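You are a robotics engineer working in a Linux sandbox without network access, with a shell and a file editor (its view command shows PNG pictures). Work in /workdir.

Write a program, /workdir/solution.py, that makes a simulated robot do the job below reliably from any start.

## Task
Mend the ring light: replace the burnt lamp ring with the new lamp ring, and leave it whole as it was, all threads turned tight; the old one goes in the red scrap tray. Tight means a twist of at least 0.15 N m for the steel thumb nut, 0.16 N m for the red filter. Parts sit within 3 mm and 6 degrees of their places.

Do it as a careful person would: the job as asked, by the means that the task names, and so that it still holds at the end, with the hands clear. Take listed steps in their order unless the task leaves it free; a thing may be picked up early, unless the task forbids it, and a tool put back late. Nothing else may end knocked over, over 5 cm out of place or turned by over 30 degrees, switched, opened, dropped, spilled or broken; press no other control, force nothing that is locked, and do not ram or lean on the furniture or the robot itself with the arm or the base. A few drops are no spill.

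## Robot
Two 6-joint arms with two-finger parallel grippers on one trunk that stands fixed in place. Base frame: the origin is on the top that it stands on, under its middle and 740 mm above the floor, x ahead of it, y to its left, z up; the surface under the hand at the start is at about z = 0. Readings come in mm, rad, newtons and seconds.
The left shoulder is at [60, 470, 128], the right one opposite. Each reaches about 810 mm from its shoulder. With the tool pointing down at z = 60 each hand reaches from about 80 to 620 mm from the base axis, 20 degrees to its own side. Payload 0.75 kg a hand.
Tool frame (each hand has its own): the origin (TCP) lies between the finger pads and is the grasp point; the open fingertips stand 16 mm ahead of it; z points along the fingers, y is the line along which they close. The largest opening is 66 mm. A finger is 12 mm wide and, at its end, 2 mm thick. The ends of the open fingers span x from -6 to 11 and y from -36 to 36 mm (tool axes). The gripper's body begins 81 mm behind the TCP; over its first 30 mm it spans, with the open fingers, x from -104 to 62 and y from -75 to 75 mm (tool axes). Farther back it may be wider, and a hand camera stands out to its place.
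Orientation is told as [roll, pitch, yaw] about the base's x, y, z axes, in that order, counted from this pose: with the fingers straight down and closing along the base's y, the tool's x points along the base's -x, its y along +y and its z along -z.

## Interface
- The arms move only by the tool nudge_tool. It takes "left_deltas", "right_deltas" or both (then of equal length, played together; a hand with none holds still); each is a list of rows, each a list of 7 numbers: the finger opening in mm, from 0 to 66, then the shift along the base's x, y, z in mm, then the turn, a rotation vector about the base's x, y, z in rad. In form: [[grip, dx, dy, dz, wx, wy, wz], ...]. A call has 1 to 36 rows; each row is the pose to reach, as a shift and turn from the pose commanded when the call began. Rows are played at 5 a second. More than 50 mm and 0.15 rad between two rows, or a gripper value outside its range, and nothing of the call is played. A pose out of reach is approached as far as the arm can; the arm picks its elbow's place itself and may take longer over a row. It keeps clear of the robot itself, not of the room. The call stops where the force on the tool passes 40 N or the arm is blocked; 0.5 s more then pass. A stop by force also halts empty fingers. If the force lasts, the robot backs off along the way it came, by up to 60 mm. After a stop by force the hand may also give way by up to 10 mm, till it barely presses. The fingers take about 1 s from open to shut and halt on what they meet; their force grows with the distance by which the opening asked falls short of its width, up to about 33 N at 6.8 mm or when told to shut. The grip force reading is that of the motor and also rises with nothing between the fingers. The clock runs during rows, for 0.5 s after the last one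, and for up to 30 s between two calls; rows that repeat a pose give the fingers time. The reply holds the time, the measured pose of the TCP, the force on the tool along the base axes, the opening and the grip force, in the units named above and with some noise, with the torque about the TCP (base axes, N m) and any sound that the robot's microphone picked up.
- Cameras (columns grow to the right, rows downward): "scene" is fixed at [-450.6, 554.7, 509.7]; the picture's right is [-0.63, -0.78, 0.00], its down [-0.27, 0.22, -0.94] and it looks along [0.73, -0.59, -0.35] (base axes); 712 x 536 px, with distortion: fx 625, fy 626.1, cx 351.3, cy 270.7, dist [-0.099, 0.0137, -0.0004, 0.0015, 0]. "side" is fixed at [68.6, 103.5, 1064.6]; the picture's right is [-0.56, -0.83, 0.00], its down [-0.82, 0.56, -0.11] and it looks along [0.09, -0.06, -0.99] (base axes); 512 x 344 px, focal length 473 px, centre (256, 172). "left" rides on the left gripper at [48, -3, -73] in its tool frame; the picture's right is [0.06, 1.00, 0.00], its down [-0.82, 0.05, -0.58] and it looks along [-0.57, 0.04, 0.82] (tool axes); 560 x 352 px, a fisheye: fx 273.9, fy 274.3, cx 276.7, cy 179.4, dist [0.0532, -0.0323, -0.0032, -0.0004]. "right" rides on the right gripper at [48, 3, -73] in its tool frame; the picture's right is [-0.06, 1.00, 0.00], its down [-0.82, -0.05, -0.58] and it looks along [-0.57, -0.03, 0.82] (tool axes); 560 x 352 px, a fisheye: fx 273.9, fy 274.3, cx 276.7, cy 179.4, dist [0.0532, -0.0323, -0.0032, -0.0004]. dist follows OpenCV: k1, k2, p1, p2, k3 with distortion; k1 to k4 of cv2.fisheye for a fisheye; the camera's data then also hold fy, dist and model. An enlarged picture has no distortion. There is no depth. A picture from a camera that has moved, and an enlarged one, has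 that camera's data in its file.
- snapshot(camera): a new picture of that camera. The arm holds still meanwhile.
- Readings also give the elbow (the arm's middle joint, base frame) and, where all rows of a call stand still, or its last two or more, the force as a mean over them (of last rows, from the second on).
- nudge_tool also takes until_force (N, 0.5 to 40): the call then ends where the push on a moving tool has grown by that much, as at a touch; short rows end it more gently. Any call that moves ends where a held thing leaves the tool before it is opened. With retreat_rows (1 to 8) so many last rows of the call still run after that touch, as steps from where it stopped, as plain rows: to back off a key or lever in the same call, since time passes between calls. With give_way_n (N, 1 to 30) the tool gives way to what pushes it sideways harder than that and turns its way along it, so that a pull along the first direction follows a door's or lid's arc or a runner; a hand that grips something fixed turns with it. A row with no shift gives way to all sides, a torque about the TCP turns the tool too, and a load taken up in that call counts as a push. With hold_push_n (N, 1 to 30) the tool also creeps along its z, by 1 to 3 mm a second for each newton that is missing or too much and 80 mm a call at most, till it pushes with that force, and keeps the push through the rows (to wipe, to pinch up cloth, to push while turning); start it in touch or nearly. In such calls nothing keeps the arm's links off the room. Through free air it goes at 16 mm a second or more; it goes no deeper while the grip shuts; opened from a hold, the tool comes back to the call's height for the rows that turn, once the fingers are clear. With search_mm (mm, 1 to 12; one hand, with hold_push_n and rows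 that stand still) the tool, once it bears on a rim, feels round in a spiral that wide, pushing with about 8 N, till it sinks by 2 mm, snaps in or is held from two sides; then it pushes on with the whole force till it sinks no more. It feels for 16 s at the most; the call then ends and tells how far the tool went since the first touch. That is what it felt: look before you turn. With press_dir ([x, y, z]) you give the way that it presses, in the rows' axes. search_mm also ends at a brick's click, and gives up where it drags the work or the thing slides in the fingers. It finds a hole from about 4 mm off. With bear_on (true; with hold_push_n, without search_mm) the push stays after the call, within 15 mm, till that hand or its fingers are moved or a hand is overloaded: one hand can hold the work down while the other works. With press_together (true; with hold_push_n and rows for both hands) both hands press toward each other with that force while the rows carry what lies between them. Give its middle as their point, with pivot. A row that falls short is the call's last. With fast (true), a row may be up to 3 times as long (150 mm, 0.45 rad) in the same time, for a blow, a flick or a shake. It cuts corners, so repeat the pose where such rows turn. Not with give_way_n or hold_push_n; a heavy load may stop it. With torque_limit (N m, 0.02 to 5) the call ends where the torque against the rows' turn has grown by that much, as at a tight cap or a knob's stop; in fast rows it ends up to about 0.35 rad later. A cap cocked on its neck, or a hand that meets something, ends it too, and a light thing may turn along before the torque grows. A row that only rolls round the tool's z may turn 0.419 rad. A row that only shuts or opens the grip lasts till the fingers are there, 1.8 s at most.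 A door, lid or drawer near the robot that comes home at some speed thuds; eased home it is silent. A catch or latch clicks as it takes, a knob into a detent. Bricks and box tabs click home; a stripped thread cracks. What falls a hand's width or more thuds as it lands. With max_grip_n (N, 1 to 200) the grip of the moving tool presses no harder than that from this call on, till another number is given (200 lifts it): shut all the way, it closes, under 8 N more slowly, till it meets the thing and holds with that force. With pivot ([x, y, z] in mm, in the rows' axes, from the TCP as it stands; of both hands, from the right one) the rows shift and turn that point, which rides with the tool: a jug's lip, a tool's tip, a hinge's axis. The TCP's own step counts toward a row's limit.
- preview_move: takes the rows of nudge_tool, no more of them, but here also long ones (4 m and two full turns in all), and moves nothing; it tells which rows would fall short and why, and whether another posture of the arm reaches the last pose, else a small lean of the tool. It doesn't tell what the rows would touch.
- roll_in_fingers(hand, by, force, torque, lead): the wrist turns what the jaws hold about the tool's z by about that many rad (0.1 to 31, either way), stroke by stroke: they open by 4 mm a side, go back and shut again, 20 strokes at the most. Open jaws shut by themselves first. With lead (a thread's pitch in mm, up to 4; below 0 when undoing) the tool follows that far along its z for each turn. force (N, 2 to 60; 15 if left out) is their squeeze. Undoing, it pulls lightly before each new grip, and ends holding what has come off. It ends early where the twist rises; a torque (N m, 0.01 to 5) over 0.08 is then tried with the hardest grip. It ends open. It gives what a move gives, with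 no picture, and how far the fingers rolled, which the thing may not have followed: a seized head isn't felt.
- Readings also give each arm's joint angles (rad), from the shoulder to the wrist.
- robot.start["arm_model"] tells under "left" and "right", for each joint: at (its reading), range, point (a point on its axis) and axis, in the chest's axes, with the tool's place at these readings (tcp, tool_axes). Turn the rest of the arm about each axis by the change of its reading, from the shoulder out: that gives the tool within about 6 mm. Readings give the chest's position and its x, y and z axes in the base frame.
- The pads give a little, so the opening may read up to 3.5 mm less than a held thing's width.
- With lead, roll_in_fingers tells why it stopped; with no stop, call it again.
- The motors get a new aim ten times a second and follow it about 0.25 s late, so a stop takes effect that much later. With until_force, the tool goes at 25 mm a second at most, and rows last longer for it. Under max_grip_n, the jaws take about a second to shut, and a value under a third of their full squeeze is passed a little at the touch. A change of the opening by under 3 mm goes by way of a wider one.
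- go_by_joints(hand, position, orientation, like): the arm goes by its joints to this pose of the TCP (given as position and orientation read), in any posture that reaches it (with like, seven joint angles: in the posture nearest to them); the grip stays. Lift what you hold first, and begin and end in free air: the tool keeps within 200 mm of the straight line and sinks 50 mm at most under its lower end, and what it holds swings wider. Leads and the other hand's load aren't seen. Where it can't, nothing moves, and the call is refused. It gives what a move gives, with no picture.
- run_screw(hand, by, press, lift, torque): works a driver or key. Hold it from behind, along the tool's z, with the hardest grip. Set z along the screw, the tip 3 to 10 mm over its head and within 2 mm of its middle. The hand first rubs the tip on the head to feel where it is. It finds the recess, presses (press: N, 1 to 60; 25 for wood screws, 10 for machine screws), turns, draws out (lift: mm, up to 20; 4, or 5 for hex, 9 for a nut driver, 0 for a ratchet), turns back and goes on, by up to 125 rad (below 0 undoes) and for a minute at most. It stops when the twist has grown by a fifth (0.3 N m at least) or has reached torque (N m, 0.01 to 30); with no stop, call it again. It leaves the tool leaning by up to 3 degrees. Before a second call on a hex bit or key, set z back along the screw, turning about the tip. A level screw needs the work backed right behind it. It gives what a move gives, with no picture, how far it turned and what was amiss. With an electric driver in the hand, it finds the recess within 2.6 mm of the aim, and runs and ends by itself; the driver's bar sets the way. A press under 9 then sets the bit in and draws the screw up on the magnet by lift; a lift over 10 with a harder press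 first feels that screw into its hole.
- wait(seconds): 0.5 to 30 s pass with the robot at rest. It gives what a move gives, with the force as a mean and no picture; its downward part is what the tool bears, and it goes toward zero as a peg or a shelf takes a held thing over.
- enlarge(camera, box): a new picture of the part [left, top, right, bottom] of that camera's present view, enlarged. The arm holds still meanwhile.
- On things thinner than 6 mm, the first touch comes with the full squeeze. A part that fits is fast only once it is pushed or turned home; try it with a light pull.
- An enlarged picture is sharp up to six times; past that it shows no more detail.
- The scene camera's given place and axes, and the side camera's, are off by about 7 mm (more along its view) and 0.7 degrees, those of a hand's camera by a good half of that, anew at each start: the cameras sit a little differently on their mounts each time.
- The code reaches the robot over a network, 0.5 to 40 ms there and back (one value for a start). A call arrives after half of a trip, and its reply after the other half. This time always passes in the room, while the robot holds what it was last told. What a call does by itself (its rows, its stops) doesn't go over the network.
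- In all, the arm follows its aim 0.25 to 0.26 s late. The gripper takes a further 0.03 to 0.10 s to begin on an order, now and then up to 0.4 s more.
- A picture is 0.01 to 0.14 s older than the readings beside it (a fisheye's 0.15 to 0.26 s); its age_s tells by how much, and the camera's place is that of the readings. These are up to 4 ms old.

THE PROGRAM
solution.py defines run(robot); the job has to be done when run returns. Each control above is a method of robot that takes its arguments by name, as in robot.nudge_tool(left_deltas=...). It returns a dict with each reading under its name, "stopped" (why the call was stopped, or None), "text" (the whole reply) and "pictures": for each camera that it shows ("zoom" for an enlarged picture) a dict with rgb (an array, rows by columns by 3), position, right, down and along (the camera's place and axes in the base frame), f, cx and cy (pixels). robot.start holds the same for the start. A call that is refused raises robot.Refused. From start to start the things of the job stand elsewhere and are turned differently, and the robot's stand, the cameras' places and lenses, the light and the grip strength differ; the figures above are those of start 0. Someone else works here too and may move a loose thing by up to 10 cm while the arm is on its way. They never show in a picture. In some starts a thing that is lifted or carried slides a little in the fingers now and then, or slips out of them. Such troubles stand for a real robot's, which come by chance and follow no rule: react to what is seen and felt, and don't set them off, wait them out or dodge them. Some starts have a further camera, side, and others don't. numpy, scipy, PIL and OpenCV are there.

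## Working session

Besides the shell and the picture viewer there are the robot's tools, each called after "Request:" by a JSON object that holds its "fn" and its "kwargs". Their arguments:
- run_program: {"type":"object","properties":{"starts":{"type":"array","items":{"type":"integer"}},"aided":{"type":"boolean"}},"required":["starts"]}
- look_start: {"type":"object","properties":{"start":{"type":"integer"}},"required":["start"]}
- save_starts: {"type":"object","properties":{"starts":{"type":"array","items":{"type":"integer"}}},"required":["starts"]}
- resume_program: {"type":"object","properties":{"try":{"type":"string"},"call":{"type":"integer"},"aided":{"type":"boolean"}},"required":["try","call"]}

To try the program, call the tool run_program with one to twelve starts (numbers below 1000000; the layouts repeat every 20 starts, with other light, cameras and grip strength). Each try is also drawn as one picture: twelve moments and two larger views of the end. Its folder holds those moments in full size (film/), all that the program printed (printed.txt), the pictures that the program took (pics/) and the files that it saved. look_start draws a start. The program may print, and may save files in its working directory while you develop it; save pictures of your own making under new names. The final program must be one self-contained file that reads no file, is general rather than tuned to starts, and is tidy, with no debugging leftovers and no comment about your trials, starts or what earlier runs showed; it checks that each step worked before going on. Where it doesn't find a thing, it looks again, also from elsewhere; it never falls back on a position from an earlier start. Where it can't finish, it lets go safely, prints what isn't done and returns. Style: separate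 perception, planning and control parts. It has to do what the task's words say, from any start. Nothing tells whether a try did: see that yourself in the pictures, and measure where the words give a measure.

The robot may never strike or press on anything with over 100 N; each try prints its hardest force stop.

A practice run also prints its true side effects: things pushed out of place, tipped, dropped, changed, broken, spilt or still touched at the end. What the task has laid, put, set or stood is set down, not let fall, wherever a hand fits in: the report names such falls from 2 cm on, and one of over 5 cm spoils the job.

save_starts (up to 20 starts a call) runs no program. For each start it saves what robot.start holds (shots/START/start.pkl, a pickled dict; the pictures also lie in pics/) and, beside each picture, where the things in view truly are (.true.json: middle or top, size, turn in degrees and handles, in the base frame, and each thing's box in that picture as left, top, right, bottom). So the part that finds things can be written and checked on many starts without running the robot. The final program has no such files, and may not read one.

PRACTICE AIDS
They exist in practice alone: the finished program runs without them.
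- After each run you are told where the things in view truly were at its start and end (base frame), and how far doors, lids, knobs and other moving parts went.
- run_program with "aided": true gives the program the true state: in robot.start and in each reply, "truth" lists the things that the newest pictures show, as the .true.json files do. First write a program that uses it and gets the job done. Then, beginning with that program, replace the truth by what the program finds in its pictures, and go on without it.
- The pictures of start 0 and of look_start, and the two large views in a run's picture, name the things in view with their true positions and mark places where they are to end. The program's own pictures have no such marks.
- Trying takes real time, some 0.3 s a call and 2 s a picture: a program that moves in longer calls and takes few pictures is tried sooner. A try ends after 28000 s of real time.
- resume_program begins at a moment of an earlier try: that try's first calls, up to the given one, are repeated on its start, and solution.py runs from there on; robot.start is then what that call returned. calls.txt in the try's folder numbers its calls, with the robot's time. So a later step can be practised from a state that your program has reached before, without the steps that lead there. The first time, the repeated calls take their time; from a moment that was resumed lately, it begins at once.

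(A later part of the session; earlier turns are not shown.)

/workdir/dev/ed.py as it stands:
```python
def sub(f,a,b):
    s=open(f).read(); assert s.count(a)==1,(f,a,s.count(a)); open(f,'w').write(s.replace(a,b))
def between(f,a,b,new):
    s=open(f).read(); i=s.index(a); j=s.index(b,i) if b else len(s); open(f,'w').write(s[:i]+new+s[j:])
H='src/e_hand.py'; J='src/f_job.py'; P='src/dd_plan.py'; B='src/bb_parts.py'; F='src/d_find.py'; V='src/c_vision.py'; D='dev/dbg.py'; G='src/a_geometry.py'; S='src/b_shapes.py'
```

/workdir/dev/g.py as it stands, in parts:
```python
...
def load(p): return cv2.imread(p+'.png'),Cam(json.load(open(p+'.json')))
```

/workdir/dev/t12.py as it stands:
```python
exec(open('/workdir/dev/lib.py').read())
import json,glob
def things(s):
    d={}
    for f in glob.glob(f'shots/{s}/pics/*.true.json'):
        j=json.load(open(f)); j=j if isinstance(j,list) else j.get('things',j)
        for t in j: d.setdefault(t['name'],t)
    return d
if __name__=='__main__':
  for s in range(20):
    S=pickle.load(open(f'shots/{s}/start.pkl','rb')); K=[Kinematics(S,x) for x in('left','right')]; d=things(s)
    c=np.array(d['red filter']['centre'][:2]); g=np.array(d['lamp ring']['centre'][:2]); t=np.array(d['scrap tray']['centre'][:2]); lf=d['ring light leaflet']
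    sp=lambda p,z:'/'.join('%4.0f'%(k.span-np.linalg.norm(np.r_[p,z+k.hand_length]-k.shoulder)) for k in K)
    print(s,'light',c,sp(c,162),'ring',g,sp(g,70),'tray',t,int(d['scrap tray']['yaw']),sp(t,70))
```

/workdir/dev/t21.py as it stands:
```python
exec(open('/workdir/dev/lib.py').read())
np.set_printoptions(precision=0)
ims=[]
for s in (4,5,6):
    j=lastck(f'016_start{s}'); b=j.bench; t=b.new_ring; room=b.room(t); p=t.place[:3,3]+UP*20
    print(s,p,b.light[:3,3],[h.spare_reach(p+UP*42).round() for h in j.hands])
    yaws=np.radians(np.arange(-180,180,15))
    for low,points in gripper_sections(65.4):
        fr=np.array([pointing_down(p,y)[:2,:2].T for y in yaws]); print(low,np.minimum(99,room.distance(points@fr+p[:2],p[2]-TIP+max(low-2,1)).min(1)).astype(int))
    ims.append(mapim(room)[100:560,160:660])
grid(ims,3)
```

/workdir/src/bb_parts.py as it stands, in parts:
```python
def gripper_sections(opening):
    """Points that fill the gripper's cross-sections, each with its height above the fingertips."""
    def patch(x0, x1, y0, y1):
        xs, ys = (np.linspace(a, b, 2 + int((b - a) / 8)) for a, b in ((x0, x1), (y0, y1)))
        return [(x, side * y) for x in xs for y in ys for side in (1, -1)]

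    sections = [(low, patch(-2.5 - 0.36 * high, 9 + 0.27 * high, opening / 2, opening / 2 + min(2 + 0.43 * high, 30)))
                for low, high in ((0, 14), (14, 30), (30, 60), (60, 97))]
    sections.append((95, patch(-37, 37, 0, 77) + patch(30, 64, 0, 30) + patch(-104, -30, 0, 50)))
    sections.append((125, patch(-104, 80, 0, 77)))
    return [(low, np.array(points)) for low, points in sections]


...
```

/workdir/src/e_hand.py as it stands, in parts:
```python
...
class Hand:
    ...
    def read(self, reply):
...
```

```bash
cd /workdir; sed -n 1,140p runs/016_start2/log.txt | cut -c1-170
```

```text
   2    2  > survey
   2    2   > seek_light
   4    9    travel left [200. 110. 290.]/-35 [-1.4  0.6  8.5]
   5    9    sight 0.66 [-0.8 -3.2  0.  -2.2  0.6 12.8]
   5    9   > calibrate left
   6   16    travel left [300.1  67.7 230. ]/-61 [-0.2  0.1  2.3]
   9   16    sight 0.75 [-0.4  0.3 -0.3 -4.1 -5.9 -0.1]
  10   23    travel left [334.9  71.7 195. ]/-106 [ 1.1 -0.3  4.1]
  11   23    sight 0.73 [ 0.3 -0.2  0.1  1.2 -0.  -0.3]
  12   29    travel left [278.7  40.  180. ]/-15 [-0.1 -0.5  5.3]
  13   29    sight 0.70 [-0.1  0.1  0.   0.2  0.9 -0.1]
  14   32   travel left [200. 110. 290.]/-35 [ 0.   2.  -1.8]
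  15   32   find scrap tray [ 365.3 -131.     0. ]/162 [([339.0, -130.0, 14.0], 67.0, 0)]
  15   32   find new lamp ring [172.7  80.6   0. ]/-0 [([162.0, 93.0, 7.0], 175.0, 0)]
  16   48   travel left [290. 210. 320.]/-0 [-0.2 -1.7 -3.9]
  17   48   find new lamp ring None [([162.0, 93.0, 7.0], 175.0, 0)]
  18   53   travel left [100. 220. 320.]/-0 [ 1.1 -2.8  0.3]
  19   53   > calibrate right
  21   61    travel right [291.  -30.8 230. ]/62 [ 2.7 -0.6  8.5]
  24   61    sight 0.70 [-1.  -2.1 -6.5 -3.8 -0.4 -0.6]
  25   68    travel right [272.1   0.3 195. ]/16 [-0.4 -2.5  4. ]
  26   68    sight 0.71 [-0.2  0.4  0.1  2.1  1.1  0.5]
  27   74    travel right [331.3 -22.3 180. ]/108 [ 0.7 -0.4  2.7]
  28   74    sight 0.71 [ 0.2 -0.3  0.1 -1.2 -0.3 -1.2]
  29   79   travel right [ 200. -110.  290.]/35 [0.6 0.6 0.1]
  31   82   travel right [ 290. -210.  320.]/-0 [-0.   2.6 -1.7]
  33   84   travel right [ 100. -220.  320.]/-0 [ 0.9  0.6 -1.4]
  34   84  > take_off red filter
  34   84   > unscrew left red filter
  34   84    > approach left red filter -2.55
  37   96     travel left [319.9  27.  163.6]/-146 [-1.1  0.3 -0.8]
  39   97     sight 0.74 [ 0.2 -0.1  0.1 -0.7 -0.5 -0.3]
  42  101     settle 0.9 False [-0.3  0.   2.1]
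  43  101     sight 0.74 [ 0.  -0.2 -0.   0.3 -0.1  0.2]
  43  101     lift red filter 0.00 [(124.0, -90.0, 0)] 
  45  104     settle 0.9 True [-0.6  0.7  1.5]
  46  106    roll -0.70 [320.8  25.9 136.2] yaw -106 w 34.2 F [1.2 0.9 0. ] tw -0.06
  48  109    settle 0.9 True [ 0.1 -0.9  1.4]
  49  112    roll -2.10 [321.8  28.9 137. ] yaw -26 w 33.4 F [  1.2  -0.9 -17.7] tw -0.04
  51  115    sight 0.73 [ 0.1  0.  -0.2 -0.2  0.2 -0.2]
  51  115    lift red filter 0.51 [(124.0, 70.0, 0)] 
  55  119    settle 0.9 False [-0.2 -0.4  0.9]
  56  122    roll -2.10 [321.9  28.7 139.7] yaw -26 w 33.5 F [  0.2   0.5 -12.6] tw -0.07
  58  125    sight 0.73 [ 0.   0.1  0.2 -0.1  0.3 -0.1]
  58  125    lift red filter 0.80 [(125.0, -168.0, 0)] 
  58  125    settle 0.9 True [-0.2 -0.2 -1.5]
  59  128    roll -2.10 [322.   28.3 140.3] yaw -27 w 33.7 F [  0.1   1.4 -16.7] tw -0.04
  61  131    sight 0.73 [ 0.  -0.   0.   0.2  0.  -0. ]
  61  131    lift red filter 1.15 [(125.0, -47.0, 0)] 
  61  131    settle 0.9 True [ 0.2  0.1 -1.7]
  62  134    roll -2.10 [321.6  28.  141. ] yaw -27 w 33.8 F [  0.7  -1.  -13.7] tw 0.01
  64  137    sight 0.74 [-0.   0.1  0.  -0.   0.2 -0.1]
  64  137    lift red filter 1.49 [(125.0, 72.0, 0)] 
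  67  140    settle 0.9 True [-0.1  0.1 -1.2]
  68  143    roll -2.10 [321.6  28.7 141.1] yaw -26 w 33.5 F [ -1.1   3.8 -17. ] tw -0.05
  70  146    sight 0.74 [-0.1 -0.   0.  -0.1 -0.4  0.2]
  70  146    lift red filter 1.84 [(126.0, -167.0, 0)] 
  71  147    settle 0.9 True [ 0.3 -0.  -1.1]
  72  150    roll -2.10 [321.5  28.2 145.7] yaw -26 w 33.7 F [ 0.5  1.6 -3.7] tw -0.01
  75  154   push [ 0.1 -0.2  1.2] [320.7  29.5 157.3] yaw -26 w 33.7 F [ 1.  -3.1  2. ] tw 0.00
  76  154   grip [ 1.1  0.5 -0.   0.1 -1.2 -1.4] w 33.7 at [319.3  30.2 136. ] [([307.0, 32.0, 143.0], -46.0, 1)]
  76  154   sight 0.73 [-0.2 -0.3 -0.4 -0.  -0.1  0.1]
  76  154  > park left [left]
  77  160   travel left [227.9 151.6 170. ]/-146 [ 0.6 -0.2 -1.7]
  79  162   travel left [267.7 178.4  62. ]/-146 [-0.7 -0.3 -2.5]
  80  162   grip [ 1.4  0.1 -0.   0.1 -1.1 -1.4] w 33.7 at [270.  179.7  42.2] [([267.0, 184.0, 48.0], -166.0, 0)]
  82  166   push [-0.1  1.4 -5. ] [268.9 178.   23.5] yaw -146 w 33.7 F [-1.   2.2 12. ] tw 0.02
  84  168   push [-1.2  0.3  0.9] [270.4 177.2  61.1] yaw -145 w 45.4 F [-0.4  1.9 -0.7] tw 0.04
  84  168   lower_to [270. 180.   0.]/-56 True
  84  168  > take_off right thumb nut
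  84  168   > unscrew right right thumb nut
  84  168    > approach right right thumb nut -1.47
  87  182     travel right [325.5 -17.1 166.3]/-84 [1.5 0.  1.1]
  89  183     sight 0.73 [-0.3 -0.2 -0.1  0.4 -1.2 -0.2]
  92  187     settle 0.9 False [-0.5 -1.   3.2]
  93  187     sight 0.77 [0.1 0.  0.  0.1 0.7 0.1]
  93  187     lift right thumb nut 0.00 [(125.0, -90.0, 0)] 
  95  190     settle 0.9 True [-0.1 -0.3  0. ]
  96  192    roll -0.70 [326.8 -16.1 138.5] yaw -45 w 22.9 F [ 3.9  5.8 -0.8] tw -0.06
  98  195    settle 0.9 True [0.1 0.7 0.5]
  99  199    roll -5.30 [325.4 -15.2 139.3] yaw -141 w 22.1 F [ -0.2  -1.7 -15.3] tw -0.03
 101  203    sight 0.75 [-0.1 -0.2 -0.   0.8 -0.5 -0.1]
 101  203    lift right thumb nut 0.89 [(126.0, -101.0, 0)] 
 101  203    settle 0.9 True [0.8 0.3 0.6]
 102  208    roll -5.30 [324.6 -15.  140.3] yaw -140 w 22.4 F [ -1.3  -1.5 -12.2] tw -0.04
 104  213    sight 0.76 [-0.   0.   0.1 -0.3  0.   0.1]
 104  213    lift right thumb nut 1.56 [(126.0, -159.0, 0)] 
 105  214    settle 0.9 True [-0.5 -0.1 -0.1]
 106  218    roll -5.30 [325.  -14.5 140.8] yaw -141 w 22.2 F [ -2.9  -4.4 -14.5] tw -0.03
 108  223    sight 0.73 [ 0.   0.2  0.  -0.  -0.   0. ]
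 108  223    lift right thumb nut 2.26 [(127.0, 142.0, 0)] 
 110  225    settle 0.9 True [ 0.5 -0.4  1.1]
 111  230    roll -5.30 [324.1 -14.6 140.9] yaw -141 w 22.4 F [ -2.6  -4.4 -16.1] tw -0.03
 113  234    sight 0.75 [-0.1  0.   0.1 -0.5  0.2  0. ]
 113  234    lift right thumb nut 3.06 [(128.0, 81.0, 0)] 
 116  238    settle 0.9 True [-0.2  0.1 -1.7]
 117  242    roll -5.30 [325.7 -14.7 144.1] yaw -141 w 22.2 F [ -3.9  -5.9 -14. ] tw -0.04
 119  246    sight 0.73 [ 0.  -0.  -0.1  0.4 -0.3 -0.2]
 119  246    lift right thumb nut 3.59 [(129.0, 21.0, 0)] 
 121  249    settle 0.9 True [-0.3 -0.3 -1. ]
 122  253    roll -5.30 [325.2 -14.6 143.6] yaw -141 w 22.1 F [ -2.3  -4.  -14.2] tw -0.00
 124  258    sight 0.72 [-0.1  0.3  0.   0.  -0.1  0.3]
 124  258    lift right thumb nut 4.54 [(130.0, -37.0, 0)] 
 128  262    settle 0.9 False [0.3 1.3 3.1]
 129  267    roll -5.30 [324.4 -15.8 140.8] yaw -141 w 22.4 F [ -2.8  -3.5 -18. ] tw -0.06
 131  271    sight 0.72 [-0.   0.  -0.   0.2 -0.  -0. ]
 131  271    lift right thumb nut 5.45 [(131.0, -99.0, 0)] 
 134  275    settle 0.9 True [-0.3  0.  -1.5]
 135  279    roll -5.30 [324.7 -16.  149.9] yaw -141 w 22.4 F [-2.7 -4.9 -3.2] tw 0.02
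 138  283   push [ 0.1  0.1 -1.1] [323.8 -17.8 160.6] yaw -141 w 22.4 F [0.1 1.3 0.3] tw -0.03
 139  283   grip [ 0.7 -0.2  0.  -0.1 -1.4 -1. ] w 22.4 at [324.2 -17.3 137.5] [([310.0, 73.0, 125.0], -90.0, 0), ([310.0, -15.0, 146.0], -157.0, 1)]
 139  283   sight 0.74 [ 0.1 -0.2 -0.1 -0.6 -0.1 -0.1]
 139  283  > park right [right]
 140  287   travel right [218.9 -90.1 170. ]/144 [ 0.4 -0.7 -4.3]
 142  290   travel right [ 257.7 -118.4   62. ]/144 [-0.6 -0.1 -4.8]
 143  290   grip [ 1.4 -0.1  0.  -0.1 -1.2 -3.4] w 22.4 at [ 259.6 -119.2   41.6] [([310.0, 73.0, 125.0], -90.0, 0), ([238.0, -116.0, 49.0], 125.0, 1)]
 145  293   push [-0.7 -1.3 -4.3] [ 259.7 -118.2   25.7] yaw 144 w 22.4 F [-1.5 -2.6  5. ] tw 0.02
 147  296   push [0.3 0.8 0.7] [ 259.5 -118.9   61.3] yaw 144 w 33.3 F [-1.1 -0.6  0.1] tw 0.00
 147  296   lower_to [ 260. -120.    0.]/-126 True
 147  296  > take_off left thumb nut
 147  296   > unscrew left left thumb nut
 147  296    > approach left left thumb nut -3.68
 152  316     travel left [316.8  72.9 166.3]/149 [-1.3  0.6  2.9]
 154  317     sight 0.73 [ 0.2  0.1  0.4  0.5  0.3 -0.3]
 156  320     settle 0.9 True [ 0.8 -0.2  0.2]
 157  320     sight 0.71 [ 0.  -0.2 -0.   0.2 -0.1  0. ]
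 157  320     lift left thumb nut 0.08 [(125.0, -90.0, 0)] 
 158  322     settle 0.9 True [ 0.5  0.2 -1. ]
 159  324    roll -0.70 [316.7  71.8 139.2] yaw -171 w 22.7 F [-0.3  0.   0.5] tw -0.04
 161  327    settle 0.9 True [-0.5 -0.6 -1.2]
 162  331    roll -5.30 [319.3  72.3 140.4] yaw 93 w 22.4 F [  3.1  -3.9 -16.7] tw -0.07
 164  335    sight 0.70 [-0.1  0.1  0.1  0.1  0.4  0.1]
 164  335    lift left thumb nut 0.96 [(126.0, -108.0, 0)] 
 167  339    settle 0.9 True [-0.1 -0.1 -1.8]
 168  343    roll -5.30 [319.2  71.4 142.1] yaw 93 w 22.3 F [  0.8   0.4 -19.8] tw -0.03
 170  348    sight 0.70 [ 0.   0.   0.  -0.1  0.1 -0.3]
 170  348    lift left thumb nut 1.87 [(126.0, -166.0, 0)] 
 172  350    settle 0.9 True [-0.1  0.5 -1.3]
 173  355    roll -5.30 [319.1  71.6 141.7] yaw 93 w 22.2 F [  1.5   0.5 -18.2] tw -0.05
 175  359    sight 0.69 [ 0.  -0.1 -0.1 -0.3 -0.2  0. ]
```

View /workdir/start0/pics/000_scene.png

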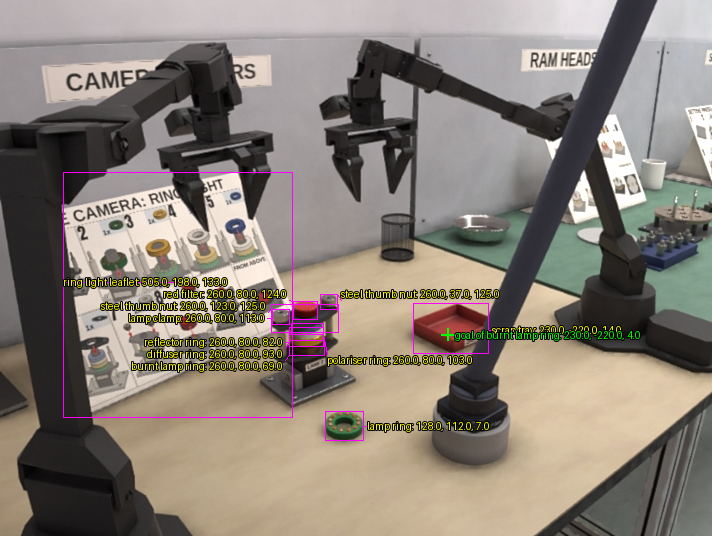

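```bash
cd /workdir; ls v pics shots/0 shots/0/pics; cat runs/016_start2/printed.txt | head; python3 - <<'E'
import json,glob
j=json.load(open('shots/0/pics/000_scene.true.json'))
for t in (j if isinstance(j,list) else j['things']): print({k:v for k,v in t.items() if k!='box'})
E
```

```text
pics:

shots/0:
pics
start.pkl

shots/0/pics:
000_left.json
000_left.png
000_left.true.json
000_right.json
000_right.png
000_right.true.json
000_scene.json
000_scene.png
000_scene.true.json
000_side.json
000_side.png
000_side.true.json

v:
a.png
b.png
c.png
held.png
table.png
Trying again: stopped in row 8 (left hand): the held thing left the tool; the commanded pose is now the measured one.
Trying again: the fingers do not get round the left thumb nut.
{'name': 'lamp ring', 'centre': [128.0, 112.0, 7.0], 'size': [52.0, 52.0, 14.0], 'yaw': 10.0, 'tilt': 0, 'foot_top_z': [0.0, 14.0]}
{'name': 'reflector ring', 'centre': [260.0, 80.0, 82.0], 'size': [52.0, 52.0, 12.0], 'yaw': -90.0, 'tilt': 0, 'foot_top_z': [76.0, 88.0]}
{'name': 'diffuser ring', 'centre': [260.0, 80.0, 93.0], 'size': [52.0, 52.0, 10.0], 'yaw': -90.0, 'tilt': 0, 'foot_top_z': [88.0, 98.0]}
{'name': 'polariser ring', 'centre': [260.0, 80.0, 103.0], 'size': [52.0, 52.0, 10.0], 'yaw': -90.0, 'tilt': 0, 'foot_top_z': [98.0, 108.0]}
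{'name': 'lamp clamp', 'centre': [260.0, 80.0, 113.0], 'size': [106.0, 52.0, 8.0], 'yaw': -90.0, 'tilt': 0, 'foot_top_z': [109.0, 117.0]}
{'name': 'steel thumb nut', 'centre': [260.0, 123.0, 125.0], 'size': [24.0, 24.0, 16.0], 'yaw': -90.0, 'tilt': 0, 'foot_top_z': [117.0, 133.0]}
{'name': 'steel thumb nut', 'centre': [260.0, 37.0, 125.0], 'size': [24.0, 24.0, 16.0], 'yaw': -90.0, 'tilt': 0, 'foot_top_z': [117.0, 133.0]}
{'name': 'red filter', 'centre': [260.0, 80.0, 124.0], 'size': [35.0, 35.0, 14.0], 'yaw': -90.0, 'tilt': 0, 'foot_top_z': [117.0, 131.0]}
{'name': 'burnt lamp ring', 'centre': [260.0, 80.0, 69.0], 'size': [52.0, 52.0, 14.0], 'yaw': -90.0, 'tilt': 0, 'foot_top_z': [62.0, 76.0]}
{'name': 'red scrap tray', 'top': [230.0, -220.0, 4.0], 'size': [110.0, 90.0], 'yaw': -90.0}
{'name': 'ring light leaflet', 'centre': [505.0, 198.0, 133.0], 'size': [420.0, 193.0, 265.0], 'yaw': -80.0, 'tilt': 0, 'foot_top_z': [0.0, 265.0]}
{'name': 'scrap tray', 'centre': [230.0, -220.0, 14.0], 'size': [120.0, 100.0, 28.0], 'yaw': -90.0, 'tilt': 0, 'foot_top_z': [0.0, 28.0]}
```

```bash
cd /workdir; awk 'NR>=330' runs/016_start2/log.txt | grep -v "sight 0\|settle 0.9 True\|travel" | cut -c1-200 | sed -n 60,260p
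```

```text
 498  835   lift lamp clamp 0.09 [(113.0, -90.0, 0)] 
 498  835  > put_on left thumb nut
 498  835   > fetch left left thumb nut
 498  835    > pick_up left left thumb nut
 502  842     find left thumb nut [372.4 179.2   0. ]/-0 [([367.0, 177.0, 8.0], 78.0, 0), ([239.0, -116.0, 8.0], 125.0, 0)]
 504  843     find left thumb nut [372.6 179.5   0. ]/-0 [([367.0, 177.0, 8.0], 78.0, 0), ([239.0, -116.0, 8.0], 125.0, 0)]
 507  848     push [-0.2  0.3  2.5] [374.5 178.4  54.3] yaw -36 w 22.9 F [-0.2 -0.4 -1.8] tw -0.00
 508  848     grip [ 2.6  0.2 -0.   0.1 -0.4  2.2] w 22.9 at [372.8 179.8  35.6] [([369.0, 178.0, 41.0], 77.0, 1), ([239.0, -116.0, 8.0], 125.0, 0)]
 508  848   > set_on left left thumb nut 1.62
 513  858    grip [ 2.6  0.3  0.   0.1 -0.4  2.1] w 22.6 at [319.1  71.3 144.2] [([309.0, 73.0, 151.0], -161.0, 5), ([239.0, -116.0, 8.0], 125.0, 0)]
 517  863    settle 0.7 False [ 0.6 -0.3  1.3]
 518  863    grip [ 2.7  0.3  0.   0.1 -0.4  2.1] w 22.6 at [318.3  72.3 133.2] [([309.0, 75.0, 141.0], -161.0, 2), ([239.0, -116.0, 8.0], 125.0, 0)]
 519  864    settle 0.6 True [-0.4 -0.2 -0.4]
 520  866    push [-1.   0.5 -3.4] [320.2  72.8 144.9] yaw 93 w 22.6 F [ 0.6  0.8 -2.3] tw 0.02
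 521  866    grip [ 2.7  0.4  0.   0.  -0.4  2. ] w 22.6 at [320.2  70.9 125.3] [([310.0, 74.0, 133.0], -161.0, 1), ([239.0, -116.0, 8.0], 125.0, 0)]
 522  868   > screw_down left left thumb nut
 523  868    lift left thumb nut 5.86 [(131.0, -156.0, 0)] 
 525  873    roll 5.30 [319.5  72.  143.7] yaw 150 w 22.7 F [ 0.  -0.1 -0.5] tw 0.03
 527  878    lift left thumb nut 5.36 [(130.0, -104.0, 0)] 
 531  886    roll 5.30 [318.7  72.6 143.2] yaw 150 w 22.4 F [-0.2  1.2 -0.3] tw 0.07
 533  891    lift left thumb nut 3.96 [(129.0, -45.0, 0)] 
 536  898    roll 5.30 [318.3  71.6 141.1] yaw 150 w 22.5 F [-2.6  4.1 -0.3] tw 0.09
 538  902    lift left thumb nut 2.66 [(128.0, 10.0, 0)] 
 540  908    roll 5.30 [317.4  71.7 140.3] yaw 149 w 22.4 F [-1.8  3.5  0.3] tw 0.05
 542  912    lift left thumb nut 1.70 [(127.0, 70.0, 0)] 
 544  917    roll 3.58 [318.4  68.5 138.2] yaw -113 w 22.6 F [ 2.3 -5.4  1. ] tw 0.01
 551  929    lift left thumb nut 2.48 [(127.0, -110.0, 0)] 0.03 -0.01 0.03 0.02 0.11
 553  935    roll 3.84 [318.3  71.1 139.2] yaw -127 w 22.2 F [ 1.6 -1.6  2.4] tw 0.05
 560  947    lift left thumb nut 1.81 [(126.0, -28.0, 0)] 0.01 0.06 -0.02 0.03 -0.02
 560  947   ! screw_down the fingers do not get round the left thumb nut
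 560  947  > recover left thumb nut
 561  949   push [-1.5  1.5 -0.6] [298.8  53.7 170.6] yaw 91 w 30.5 F [-3.2  7.1 -2.6] tw -0.02
 561  949   > locate left thumb nut
 565  958    lift left thumb nut 0.48 [(126.0, -28.0, 0)] 
 565  958  > put_on left thumb nut
 565  958   > approach left left thumb nut 1.63
 572  972    settle 0.9 False [-0.4  0.2  2.2]
 573  972    lift left thumb nut 1.46 [(126.0, -28.0, 0)] 
 575  975   > screw_down left left thumb nut
 576  975    lift left thumb nut 1.64 [(126.0, -28.0, 0)] 
 578  978    roll 0.68 [319.9  72.5 140.3] yaw 54 w 22.6 F [ 3.9 -5.4  3.5] tw 0.03
 587  992    lift left thumb nut 1.32 [(126.0, -166.0, 0)] 0.05 0.04 0.02 0.05 0.09 0.11 0.17
 597 1006    tighten False 0.03 0.05 0.03 0.02 0.07 0.05 [(126.0, 161.0, 0)]
 598 1006    lift left thumb nut 1.08 [(126.0, 161.0, 0)] 
 610 1024    lift left thumb nut 1.16 [(125.0, 31.0, 0)] 0.02 0.02 0.04 0.02 0.01 0.04 0.10 0.15
 618 1035    tighten False 0.03 0.06 0.03 0.02 0.00 -0.00 [(125.0, 3.0, 0)]
 619 1035    lift left thumb nut 0.72 [(125.0, 3.0, 0)] 
 633 1056    lift left thumb nut 0.48 [(125.0, -132.0, 0)] 0.03 0.07 0.07 0.06 0.03 0.06 0.10 0.03 0.20
 660 1092    tighten True 0.03 0.04 0.03 0.10 0.12 0.12 0.14 0.18 0.26 0.33 0.33 0.28 0.13 0.06 0.19 0.30 0.31 0.28 [(125.0, 178.0, 0)]
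 661 1093   push [-0.1  0.4  3.4] [318.9  72.6 157.8] yaw 102 w 31.0 F [-1.3  2.6 -1.9] tw -0.04
 662 1093   lift left thumb nut 0.70 [(125.0, 178.0, 0)] 
 662 1093  > put_on right thumb nut
 662 1093   > fetch right right thumb nut
 662 1093    > pick_up right right thumb nut
 666 1108     find right thumb nut [ 260.3 -118.7    0. ]/0 [([310.0, 73.0, 125.0], 178.0, 0), ([239.0, -116.0, 8.0], 125.0, 0)]
 669 1111     find right thumb nut [ 260.2 -118.6    0. ]/-0 [([310.0, 73.0, 125.0], 178.0, 0), ([239.0, -116.0, 8.0], 125.0, 0)]
 672 1116     push [1.  2.  3.4] [ 257.2 -118.6   52. ] yaw 154 w 22.6 F [ 0.8  0.4 -1.4] tw -0.00
 673 1116     grip [ 1.1  0.1  0.  -0.1 -0.1  1.7] w 22.6 at [ 259.7 -119.8   32.2] [([310.0, 73.0, 125.0], 178.0, 0), ([238.0, -117.0, 41.0], 126.0, 1)]
 673 1116   > set_on right right thumb nut 3.84
 675 1120    grip [ 1.7 -0.1 -0.  -0.1  0.1  2. ] w 22.6 at [326.4 -15.3 143.3] [([310.0, 73.0, 125.0], 178.0, 0), ([312.0, -14.0, 151.0], -168.0, 1)]
 679 1126    settle 0.7 False [ 0.  -0.2  2.5]
 680 1126    grip [ 2.1 -0.2 -0.  -0.1  0.2  2.1] w 22.6 at [324.7 -14.2 131.6] [([310.0, 73.0, 125.0], 178.0, 0), ([309.0, -13.0, 138.0], -168.0, 2)]
 682 1128    settle 0.6 True [-0.5 -0.2  0.2]
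 683 1130    push [ 0.6 -1.1 -1.7] [322.7 -15.  143.2] yaw -140 w 22.6 F [ 0.2  1.6 -5.5] tw -0.00
 684 1130    grip [ 2.6 -0.5 -0.  -0.2  0.4  1.7] w 22.6 at [324.1 -13.1 123.2] [([310.0, 73.0, 125.0], 178.0, 0), ([310.0, -13.0, 131.0], -167.0, 0)]
 685 1131   > screw_down right right thumb nut
 686 1131    lift right thumb nut 6.89 [(131.0, -167.0, 0)] 
 690 1136    settle 0.9 False [-0.3 -1.4 -0.6]
 691 1141    roll 5.30 [325.1 -13.4 144.9] yaw -84 w 22.1 F [2.3 4.1 2.9] tw 0.02
 693 1145    lift right thumb nut 6.03 [(130.0, -104.0, 0)] 
 695 1151    roll 5.30 [325.4 -15.2 144.6] yaw -84 w 22.5 F [1.8 1.7 2.3] tw 0.02
 697 1156    lift right thumb nut 5.17 [(129.0, -43.0, 0)] 
 698 1160    roll 5.30 [325.3 -15.2 143.6] yaw -84 w 22.1 F [ 1.6  2.3 -0.4] tw 0.04
 700 1165    lift right thumb nut 4.38 [(128.0, 17.0, 0)] 
 703 1172    roll 5.30 [324.8 -14.  142.9] yaw -84 w 22.1 F [0.7 3.3 1.8] tw 0.03
 705 1177    lift right thumb nut 3.63 [(127.0, 77.0, 0)] 
 707 1182    roll 5.30 [325.6 -14.3 142. ] yaw -84 w 22.2 F [ 0.5 -0.3 -0.2] tw 0.05
 709 1187    lift right thumb nut 2.62 [(127.0, 137.0, 0)] 
 710 1192    roll 5.30 [325.3 -13.5 141.3] yaw -84 w 22.5 F [3.7 6.8 3.8] tw 0.02
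 712 1196    lift right thumb nut 1.85 [(126.0, -164.0, 0)] 
 716 1204    roll 3.40 [325.1 -13.5 139.5] yaw 26 w 22.6 F [2.6 6.  5.8] tw 0.03
 724 1216    lift right thumb nut 0.95 [(125.0, -95.0, 0)] 0.04 0.02 0.02 0.05 0.08 0.04
 728 1221    settle 0.9 False [ 0.8 -0.4  2.5]
 736 1233    lift right thumb nut 0.61 [(125.0, 165.0, 0)] 0.04 0.04 0.04 0.04 0.09 0.20
 755 1258    tighten True 0.15 0.20 0.21 0.28 0.33 0.32 0.21 0.12 0.07 0.20 0.28 0.31 [(125.0, 151.0, 0)]
 756 1260   push [ 0.6  1.3 -0.8] [323.5 -15.1 160.7] yaw -132 w 30.4 F [-0.2 -1.3 -1.5] tw -0.01
 757 1260   lift right thumb nut 0.53 [(125.0, 151.0, 0)] 
 757 1260  > put_on red filter
 757 1260   > fetch left red filter
 757 1260    > pick_up left red filter
 764 1282     find red filter [269.5 178.9   0. ]/-0 [([267.0, 183.0, 7.0], -166.0, 0)]
 767 1284     find red filter [269.5 179.    0. ]/0 [([267.0, 183.0, 7.0], -166.0, 0)]
 771 1290     push [-0.3  0.3  1.5] [266.1 177.7  53.9] yaw -156 w 33.9 F [ 0.9 -1.3 -2. ] tw 0.01
 772 1290     grip [0.6 0.6 0.  0.1 1.4 1.3] w 33.9 at [269.1 178.5  34.7] [([267.0, 183.0, 42.0], -166.0, 0)]
 772 1290   > set_on left red filter -0.45
 777 1300    grip [1.2 1.2 0.  0.1 1.5 1.6] w 33.9 at [325.9  30.1 132.1] [([315.0, 32.0, 139.0], -35.0, 1)]
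 781 1305    settle 0.7 False [-0.4 -0.1 -0.6]
 782 1305    grip [1.1 1.3 0.  0.1 1.5 1.4] w 33.9 at [322.8  28.5 130.7] [([311.0, 30.0, 138.0], -36.0, 1)]
 786 1309    settle 0.6 False [-0.3 -0.5 -1.1]
 787 1311    push [-0.  -0.9 -1.8] [325.6  27.3 139. ] yaw -26 w 33.9 F [ 3.2 -4.   3. ] tw -0.01
 788 1311    grip [ 2.1  1.7 -0.   0.   1.4  1.4] w 33.9 at [322.2  29.2 119.3] [([310.0, 30.0, 126.0], -36.0, 0)]
 789 1313   > screw_down left red filter
 790 1313    lift red filter 2.09 [(126.0, -36.0, 0)] 
 794 1319    roll 2.10 [320.8  28.5 139.9] yaw -146 w 33.7 F [-3.4  4.4  0.4] tw 0.03
 796 1322    lift red filter 1.83 [(126.0, -158.0, 0)] 
 799 1328    roll 2.10 [321.1  28.4 139.3] yaw -146 w 33.9 F [ 0.2 -0.9  1.9] tw 0.04
 801 1330    lift red filter 1.56 [(125.0, 81.0, 0)] 
 803 1334    roll 1.38 [321.9  28.  138.5] yaw -105 w 33.7 F [ 1.4 -4.2  8.6] tw 0.02
 807 1340    lift red filter 1.05 [(125.0, -33.0, 0)] 0.05 0.02
 819 1358    lift red filter 0.56 [(125.0, -151.0, 0)] 0.08 0.03 0.00 0.04 0.06 0.05 0.05
 830 1375    lift red filter 0.28 [(124.0, 92.0, 0)] 0.05 -0.04 0.05 0.02 0.02 0.02 0.06
 840 1390    lift red filter 0.00 [(124.0, -9.0, 0)] 0.02 0.04 0.02 0.04 -0.00 0.02 0.05
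 845 1397    lift red filter 0.07 [(124.0, -43.0, 0)] 0.05 0.15
 863 1421    tighten True 0.22 0.28 0.33 0.33 0.40 0.34 0.22 0.27 0.28 0.43 0.52 0.41 [(124.0, -58.0, 0)]
 864 1423   push [-0.   0.1  0.8] [322.   25.8 155.6] yaw -15 w 43.1 F [ 0.   0.  -0.2] tw 0.05
 865 1423   lift red filter 0.00 [(124.0, -58.0, 0)] 
 866 1427  cpu 108.00431536
```

```bash
cd /workdir; cp solution.py /tmp/sol_keep.py; cat > solution.py <<'E'
import cv2
def run(robot):
    for i,(cam,box) in enumerate([("scene",[60,165,300,420]),("scene",[170,200,300,330])]):
        r=robot.enlarge(camera=cam,box=box)
        cv2.imwrite(f'leaf{i}.png',r['pictures']['zoom']['rgb'][...,::-1])
    robot.go_by_joints(hand="left",position=[270,440,260],orientation=[0,0,0])
    r=robot.enlarge(camera="scene",box=[60,165,300,420]); cv2.imwrite('leaf2.png',r['pictures']['zoom']['rgb'][...,::-1])
    r=robot.enlarge(camera="scene",box=[190,210,300,320]); cv2.imwrite('leaf3.png',r['pictures']['zoom']['rgb'][...,::-1])
E
```

```text
(no output)
```

Request:
{"fn": "run_program", "kwargs": {"starts": [0], "aided": true}}

```text
start 0: the program ran to its end; ended at 2 s after 5 calls; force stops 0; side effects: none; picture: runs/017_start0/film.png
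truly, at the start (base frame, mm): lamp ring middle [128.0, 112.0, 7.0], turned 10.0 degrees; reflector ring middle [260.0, 80.0, 82.0], turned -90.0 degrees; diffuser ring middle [260.0, 80.0, 93.0], turned -90.0 degrees; polariser ring middle [260.0, 80.0, 103.0], turned -90.0 degrees; lamp clamp middle [260.0, 80.0, 113.0], turned -90.0 degrees; steel thumb nut middle [260.0, 123.0, 125.0], turned -90.0 degrees; steel thumb nut middle [260.0, 37.0, 125.0], turned -90.0 degrees; red filter middle [260.0, 80.0, 124.0], turned -90.0 degrees; burnt lamp ring middle [260.0, 80.0, 69.0], turned -90.0 degrees; red scrap tray top [230.0, -220.0, 4.0], turned -90.0 degrees; ring light leaflet middle [505.0, 198.0, 133.0], turned -80.0 degrees; scrap tray middle [230.0, -220.0, 14.0], turned -90.0 degrees
truly, at the end (base frame, mm): lamp ring middle [128.0, 112.0, 7.0], turned 10.0 degrees; reflector ring middle [260.0, 80.0, 82.0], turned -90.0 degrees; diffuser ring middle [260.0, 80.0, 93.0], turned -90.0 degrees; polariser ring middle [260.0, 80.0, 103.0], turned -90.0 degrees; lamp clamp middle [260.0, 80.0, 113.0], turned -90.0 degrees; steel thumb nut middle [260.0, 123.0, 125.0], turned -90.0 degrees; steel thumb nut middle [260.0, 37.0, 125.0], turned -90.0 degrees; red filter middle [260.0, 80.0, 124.0], turned -90.0 degrees; burnt lamp ring middle [260.0, 80.0, 69.0], turned -90.0 degrees; red scrap tray top [230.0, -220.0, 4.0], turned -90.0 degrees; scrap tray middle [230.0, -220.0, 14.0], turned -90.0 degrees; ring light leaflet middle [505.0, 198.0, 133.0], turned -80.0 degrees; notebook middle [550.0, 540.0, 7.0], turned -82.0 degrees
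```

```bash
cd /workdir; cp /tmp/sol_keep.py solution.py; python3 -c "
import cv2,numpy as np
a=cv2.imread('runs/017_start0/leaf2.png');b=cv2.imread('runs/017_start0/leaf3.png');print(a.shape,b.shape)
h=max(a.shape[0],b.shape[0]);o=np.zeros((h,a.shape[1]+b.shape[1],3),np.uint8);o[:a.shape[0],:a.shape[1]]=a;o[:b.shape[0],a.shape[1]:]=b;cv2.imwrite('v/a.png',o)"
```

```text
(539, 712, 3) (539, 712, 3)
```

View /workdir/v/a.png

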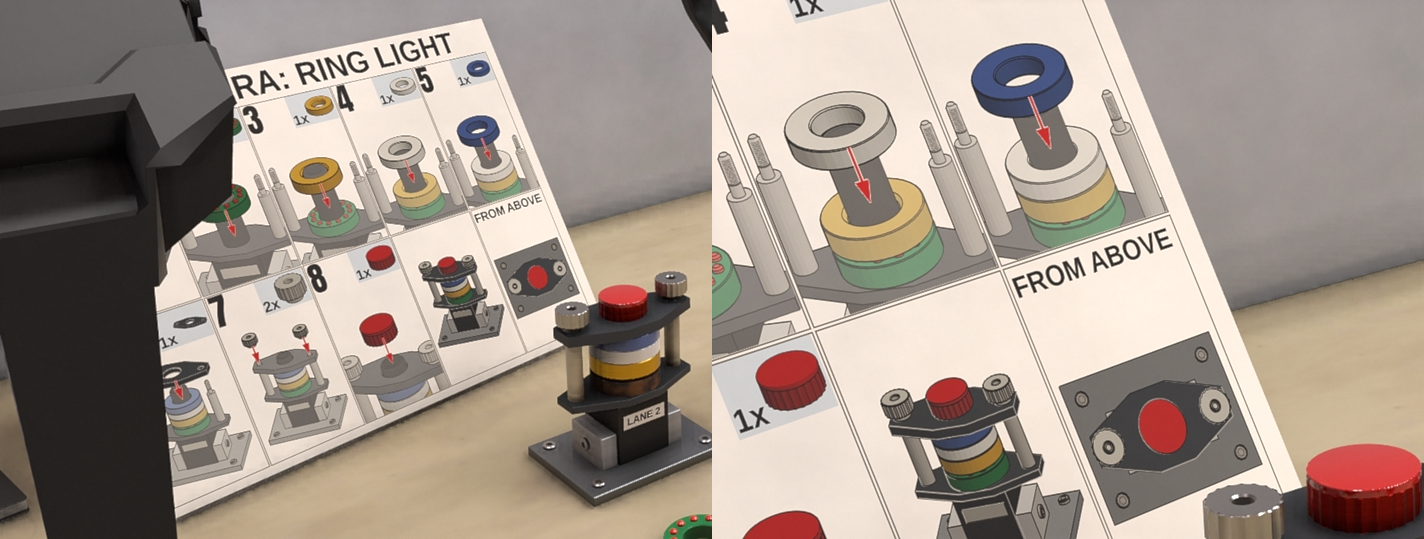

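```bash
cd /workdir; grep -n "!" runs/016*/log.txt | cut -c1-170; sed -n '/^ 19[0-9]/,/^ 24[0-9]/p' runs/016_start9/log.txt | grep -v "sight 0" | cut -c1-170 | head -50; for s in 2 4 5 6 8 9; do grep -B1 -A0 "push" runs/016_start$s/log.txt | grep "roll -" | cut -c1-120; done; python3 - <<'E'
exec(open('dev/t12.py').read().split("if __name__")[0])
for s in range(20):
    d=things(s); print(s,[int(d[n]['centre'][2]) for n in ('burnt lamp ring','reflector ring','diffuser ring','polariser ring','lamp clamp','red filter') if n in d],end='; ')
E
```

```text
runs/016_start2/log.txt:197: 236  467   ! move stopped in row 8 (left hand): the held thing left the tool; the commanded pose is now the measured one
runs/016_start2/log.txt:461: 560  947   ! screw_down the fingers do not get round the left thumb nut
runs/016_start4/log.txt:281: 313  633   ! fetch no hand can get at the new lamp ring
runs/016_start4/log.txt:286: 314  636   ! fetch no hand can get at the new lamp ring
runs/016_start4/log.txt:290: 314  636   ! fetch no hand can get at the new lamp ring
runs/016_start4/log.txt:294: 314  636   ! fetch no hand can get at the new lamp ring
runs/016_start4/log.txt:298: 314  636   ! fetch no hand can get at the new lamp ring
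runs/016_start5/log.txt:280: 311  608   ! fetch no hand can get at the new lamp ring
runs/016_start5/log.txt:285: 312  612   ! fetch no hand can get at the new lamp ring
runs/016_start5/log.txt:289: 312  612   ! fetch no hand can get at the new lamp ring
runs/016_start5/log.txt:293: 312  612   ! fetch no hand can get at the new lamp ring
runs/016_start5/log.txt:297: 312  612   ! fetch no hand can get at the new lamp ring
runs/016_start6/log.txt:282: 307  611   ! fetch no hand can get at the new lamp ring
runs/016_start6/log.txt:287: 308  615   ! fetch no hand can get at the new lamp ring
runs/016_start6/log.txt:291: 308  615   ! fetch no hand can get at the new lamp ring
runs/016_start6/log.txt:295: 308  615   ! fetch no hand can get at the new lamp ring
runs/016_start6/log.txt:299: 308  615   ! fetch no hand can get at the new lamp ring
runs/016_start8/log.txt:573: 704 1225   ! screw_down the fingers do not get round the red filter
runs/016_start9/log.txt:169: 204  414    ! roll stopped in row 8 (left hand): the held thing left the tool; the commanded pose is now the measured one
runs/016_start9/log.txt:470: 563  945   ! screw_down the fingers do not get round the left thumb nut
runs/016_start9/log.txt:496: 588  995    ! roll stopped in row 10 (left hand): the force on the tool passed its limit at 57 N (the readings are from after the stop); the 
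runs/016_start9/log.txt:528: 604 1020    ! roll stopped in row 10 (left hand): the held thing left the tool; the commanded pose is now the measured one
runs/016_start9/log.txt:561: 621 1047    ! roll stopped in row 11 (left hand): the held thing left the tool; the commanded pose is now the measured one
runs/016_start9/log.txt:594: 638 1074    ! roll stopped in row 10 (left hand): the held thing left the tool; the commanded pose is now the measured one
 191  386    lift left thumb nut 5.03 [(130.0, -57.0, 0)] 
 192  388    settle 0.9 True [-0.2  0.2 -1.1]
 193  392    roll -5.30 [346.2 118.5 144.8] yaw 103 w 22.2 F [  0.3   0.5 -16.8] tw -0.00
 195  396    lift left thumb nut 6.02 [(131.0, -117.0, 0)] 
 196  398    settle 0.9 True [-0.2 -0.6 -0.3]
 197  402    roll -5.30 [345.6 118.9 147.5] yaw 103 w 22.3 F [-0.9  1.  -4.4] tw -0.04
 201  409    lift left thumb nut 6.27 [(131.0, -177.0, 0)] 
 203  411    settle 0.9 True [-0.1 -0.8 -0.5]
 204  414    STOPPED stopped in row 8 (left hand): the held thing left the tool; the commanded pose is now the measured one
 204  414    ! roll stopped in row 8 (left hand): the held thing left the tool; the commanded pose is now the measured one
 204  414  > recover left thumb nut
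 206  416   push [ 0.6  1.5 -4.7] [358.4 129.7 174.7] yaw -113 w 30.8 F [-1.2  0.5 -1. ] tw 0.01
 206  416   > locate left thumb nut
 208  419    travel left [346. 118. 170.]/-93 [ 0.8  0.6 -4.5]
 210  420    lift left thumb nut 5.99 [(131.0, 119.0, 0)] 
 210  420  > take_off left thumb nut
 210  420   > unscrew left left thumb nut
 210  420    > approach left left thumb nut -3.49
 214  429     travel left [343.4 119.  172.3]/160 [-0.4 -1.7  2.5]
 219  433     settle 0.9 False [ 0.1 -0.2  2.1]
 220  433     lift left thumb nut 6.28 [(131.0, 119.0, 0)] 
 221  435     settle 0.9 True [ 0.7  0.4 -1.3]
 222  437    roll -0.70 [343.  118.2 145.9] yaw -161 w 22.3 F [ 6.3 -7.2  2.5] tw -0.04
 226  442    settle 0.9 True [ 0.   0.3 -1.4]
 227  447    roll -5.30 [345.3 117.  156.2] yaw 103 w 22.4 F [-2.3  2.4 -3.6] tw 0.02
 230  450   push [ 0.1  0.2 -0.4] [345.1 117.3 159.9] yaw 103 w 22.4 F [-1.2  1.6 -2.2] tw -0.03
 231  450   grip [ 4.3  0.3 -0.   0.1 -3.3 -1.3] w 22.4 at [345.2 117.7 136.6] [([360.0, 123.0, 144.0], 96.0, 1), ([310.0, 235.0, 8.0], -132.0, 0)]
 231  450  > park left [left]
 232  458   travel left [207.4 109.3 170. ]/-93 [-0.6  1.2 -0.2]
 234  461   travel left [209.9 157.2  62. ]/-93 [ 0.7 -3.1 -2.6]
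 235  461   grip [ 4.   0.3  0.   0.1 -3.7 -2. ] w 22.4 at [209.9 159.   41.1] [([222.0, 160.0, 49.0], -100.0, 1), ([310.0, 235.0, 8.0], -132.0, 0)]
 237  464   push [ 0.4 -0.5 -4.4] [209.4 162.7  24.3] yaw -93 w 22.4 F [-1.8  2.9  2.2] tw 0.08
 239  467   push [-0.7 -1.1 -0.7] [210.1 163.6  62.7] yaw -93 w 34.1 F [-0.9  1.9 -0.9] tw -0.06
 239  467   lower_to [210. 160.   0.]/-3 True
 239  467  > take_off lamp clamp
 239  467   > approach left lamp clamp -1.62
 242  472    travel left [343.7  72.3 160. ]/-93 [0.1 0.2 2.2]
  72  150    roll -2.10 [321.5  28.2 145.7] yaw -26 w 33.7 F [ 0.5  1.6 -3.7] tw -0.01
 135  279    roll -5.30 [324.7 -16.  149.9] yaw -141 w 22.4 F [-2.7 -4.9 -3.2] tw 0.02
 195  408    roll -5.30 [318.7  73.  150.2] yaw 93 w 22.3 F [ 2.1 -2.9 -3.8] tw -0.00
  68  196    roll -2.10 [256.2  78.4 144.4] yaw -30 w 33.7 F [ 2.8 -4.6 -1.9] tw 0.01
 128  314    roll -5.30 [255.4  37.8 147.9] yaw 87 w 22.1 F [ 0.4 -0.9 -3.5] tw 0.03
 181  428    roll -5.30 [254.8 123.2 147.6] yaw 92 w 22.3 F [ 0.2 -1.7 -4.3] tw 0.01
  76  189    roll -2.10 [264.1  88.  143.7] yaw -25 w 33.4 F [ 3.  -4.6 -5. ] tw 0.01
 135  306    roll -5.30 [265.9  45.7 148. ] yaw 86 w 22.2 F [ 0.1 -1.2 -2.4] tw -0.01
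 183  413    roll -5.30 [259.  130.3 147.4] yaw 91 w 22.5 F [-0.8  0.2 -2.7] tw -0.01
  70  183    roll -2.10 [255.8  93.3 144. ] yaw -29 w 33.1 F [ 1.2 -0.3 -3.7] tw 0.01
 124  296    roll -5.30 [256.2  52.9 147.6] yaw 88 w 22.4 F [ 0.3 -1.9 -4.1] tw 0.01
 182  416    roll -5.30 [254.9 136.9 148.4] yaw 93 w 22.2 F [ 1.4 -0.6 -2.6] tw -0.02
  72  188    roll -2.10 [362.7  -7.9 146.3] yaw 149 w 33.5 F [-3.9 -6.3 -3.5] tw -0.00
 131  313    roll -5.30 [361.9 -52.1 146.7] yaw -155 w 22.6 F [ 0.  -0.7 -3.3] tw -0.03
 192  440    roll -5.30 [362.   35.7 151.3] yaw 96 w 22.5 F [-3.1  5.7 -3.6] tw -0.02
  72  152    roll -2.10 [344.   74.7 142.7] yaw -33 w 33.2 F [ 3.2 -2.2 -2.5] tw 0.02
 140  284    roll -5.30 [340.4  33.6 148.3] yaw 97 w 22.5 F [-1.6  3.9 -3.6] tw -0.01
 227  447    roll -5.30 [345.3 117.  156.2] yaw 103 w 22.4 F [-2.3  2.4 -3.6] tw 0.02
0 [69, 82, 93, 103, 113, 124]; 1 [69, 82, 93, 103, 113, 124]; 2 [69, 82, 93, 103, 113, 124]; 3 [69, 82, 93, 103, 113, 124]; 4 [69, 82, 93, 103, 113, 124]; 5 [69, 82, 93, 103, 113, 124]; 6 [69, 82, 93, 103, 113, 124]; 7 [69, 82, 93, 103, 113, 124]; 8 [69, 82, 93, 103, 113, 124]; 9 [69, 82, 93, 103, 113, 124]; 10 [69, 82, 93, 103, 113, 124]; 11 [69, 82, 93, 103, 113, 124]; 12 [69, 82, 93, 103, 113, 124]; 13 [69, 82, 93, 103, 113, 124]; 14 [69, 82, 93, 103, 113, 124]; 15 [69, 82, 93, 103, 113, 124]; 16 [69, 82, 93, 103, 113, 124]; 17 [69, 82, 93, 103, 113, 124]; 18 [69, 82, 93, 103, 113, 124]; 19 [69, 82, 93, 103, 113, 124]; 
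```

```bash
cd /workdir; cp -r src /tmp/src_bak1; python3 - <<'E'
exec(open('dev/ed.py').read())
sub(S,'''    sections.append((95, patch(-37, 37, 0, 77) + patch(30, 64, 0, 30) + patch(-104, -30, 0, 50)))
    sections.append((125, patch(-104, 80, 0, 77)))
''','''    sections.append((84, patch(30, 64, 0, 30)))
    sections.append((95, patch(-37, 37, 0, 77) + patch(-104, -30, 0, 50)))
    sections.append((127, patch(-104, 64, 0, 77)))
''')
E
python3 dev/t21.py; cat runs/01[3-6]*/log.txt | grep " lift .* None" | cut -c1-150 | head -20; cat runs/01[5-6]*/log.txt | grep -A1 "push" | grep " lift" | awk '{$1="";$2=""; print}' | sort | cut -c1-80
```

```text
4 [333. 151.  20.] [256.  79.   0.] [np.float64(163.0), np.float64(-86.0)]
0 [22 26 26 28 22 13  4 -1 -1 -1 -1  7 19 26 28 25 16  7 -1 -1 -1 -1  4 13]
14 [36 48 57 47 36 23 18 17 17 15 17 24 33 44 51 43 30 21 17 15 17 17 19 26]
30 [25 37 45 34 24 10  2  1  5  2  4 11 22 36 45 34 24 10  2  2  5  2  4 11]
60 [10 24 35 21 13 -1 -1  1  5 -1 -1  1 13 26 35 26 13 -1 -1  1  2 -1 -1 -1]
95 [-1 -1 -1 -1 -1 -1 -1 -1 -1 -1  7  7  7 10  9  4 15  1 -1 -1 -1 -1  6 -1]
125 [-1 -1 -1 -1  1  1 -1  1  1 -1 -1 -1  1 -1 -1 -1 -1 -1 -1  1  1 -1 -1 -1]
5 [307. -31.  20.] [263.  88.   0.] [np.float64(26.0), np.float64(102.0)]
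0 [21 19 20 22 28 35 43 48 38 29 23 19 19 20 19 25 34 41 49 52 44 33 24 22]
14 [26 23 24 21 28 37 49 58 60 51 40 30 24 24 25 23 31 40 52 61 64 55 45 32]
30 [ 6 10 11  6 13 25 40 49 54 43 33 20  6 11 11  9 13 28 40 52 54 44 33 20]
60 [ 4  9  9  5  4 16 31 40 44 32 22 10  4  7  9  5  1 13 28 37 42 30 21  6]
95 [-1  1  1 -1  1 17  6 11 14 10 10 14 -1  1  1 -1  1  1 -1 -1 -1 -1 -1  4]
125 [-1  2  6  2  1  1  1  2  1 -1 -1 -1 -1  2  6  2  1  1  1  1 -1 -1 -1 -1]
6 [176.  27.  20.] [256.  94.   0.] [np.float64(113.0), np.float64(93.0)]
0 [22 31 29 22 13  4 -1 -1 -1  1  7 16 28 37 34 26 17 10  1 -1 -1 -1  4 13]
14 [37 46 51 41 30 20 15 17 18 18 21 29 40 49 53 45 32 24 18 18 20 17 18 26]
30 [28 38 40 33 22  6  2  4  6  2  5 13 28 39 45 34 22  9  2  4  6  2  5 13]
60 [16 28 34 21 10 -1 -1  1  2 -1 -1  1 16 26 30 21  9 -1 -1  1  4 -1 -1  1]
95 [10 13 10  7 15  1 -1 -1 -1 -1  5 -1 -1 -1 -1 -1 -1 -1 -1 -1 -1 -1  7  9]
125 [-1 -1 -1 -1  1 -1  1  4  1  1 -1 -1 -1 -1 -1 -1  1 -1  1  4  1  1 -1 -1]
 195  330    lift left thumb nut None [(129.0, -52.0, 0)]
 563  945    lift left thumb nut None [(126.0, 173.0, 0)] Traceback (most recent call last):
  File "<stdin>", line 2, in <module>
  File "<string>", line 2, in sub
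AssertionError: ('src/b_shapes.py', '    sections.append((95, patch(-37, 37, 0, 77) + patch(30, 64, 0, 30) + patch(-104, -30, 0, 50)))\n    sections.append((125, patch(-104, 80, 0, 77)))\n', 0)
```

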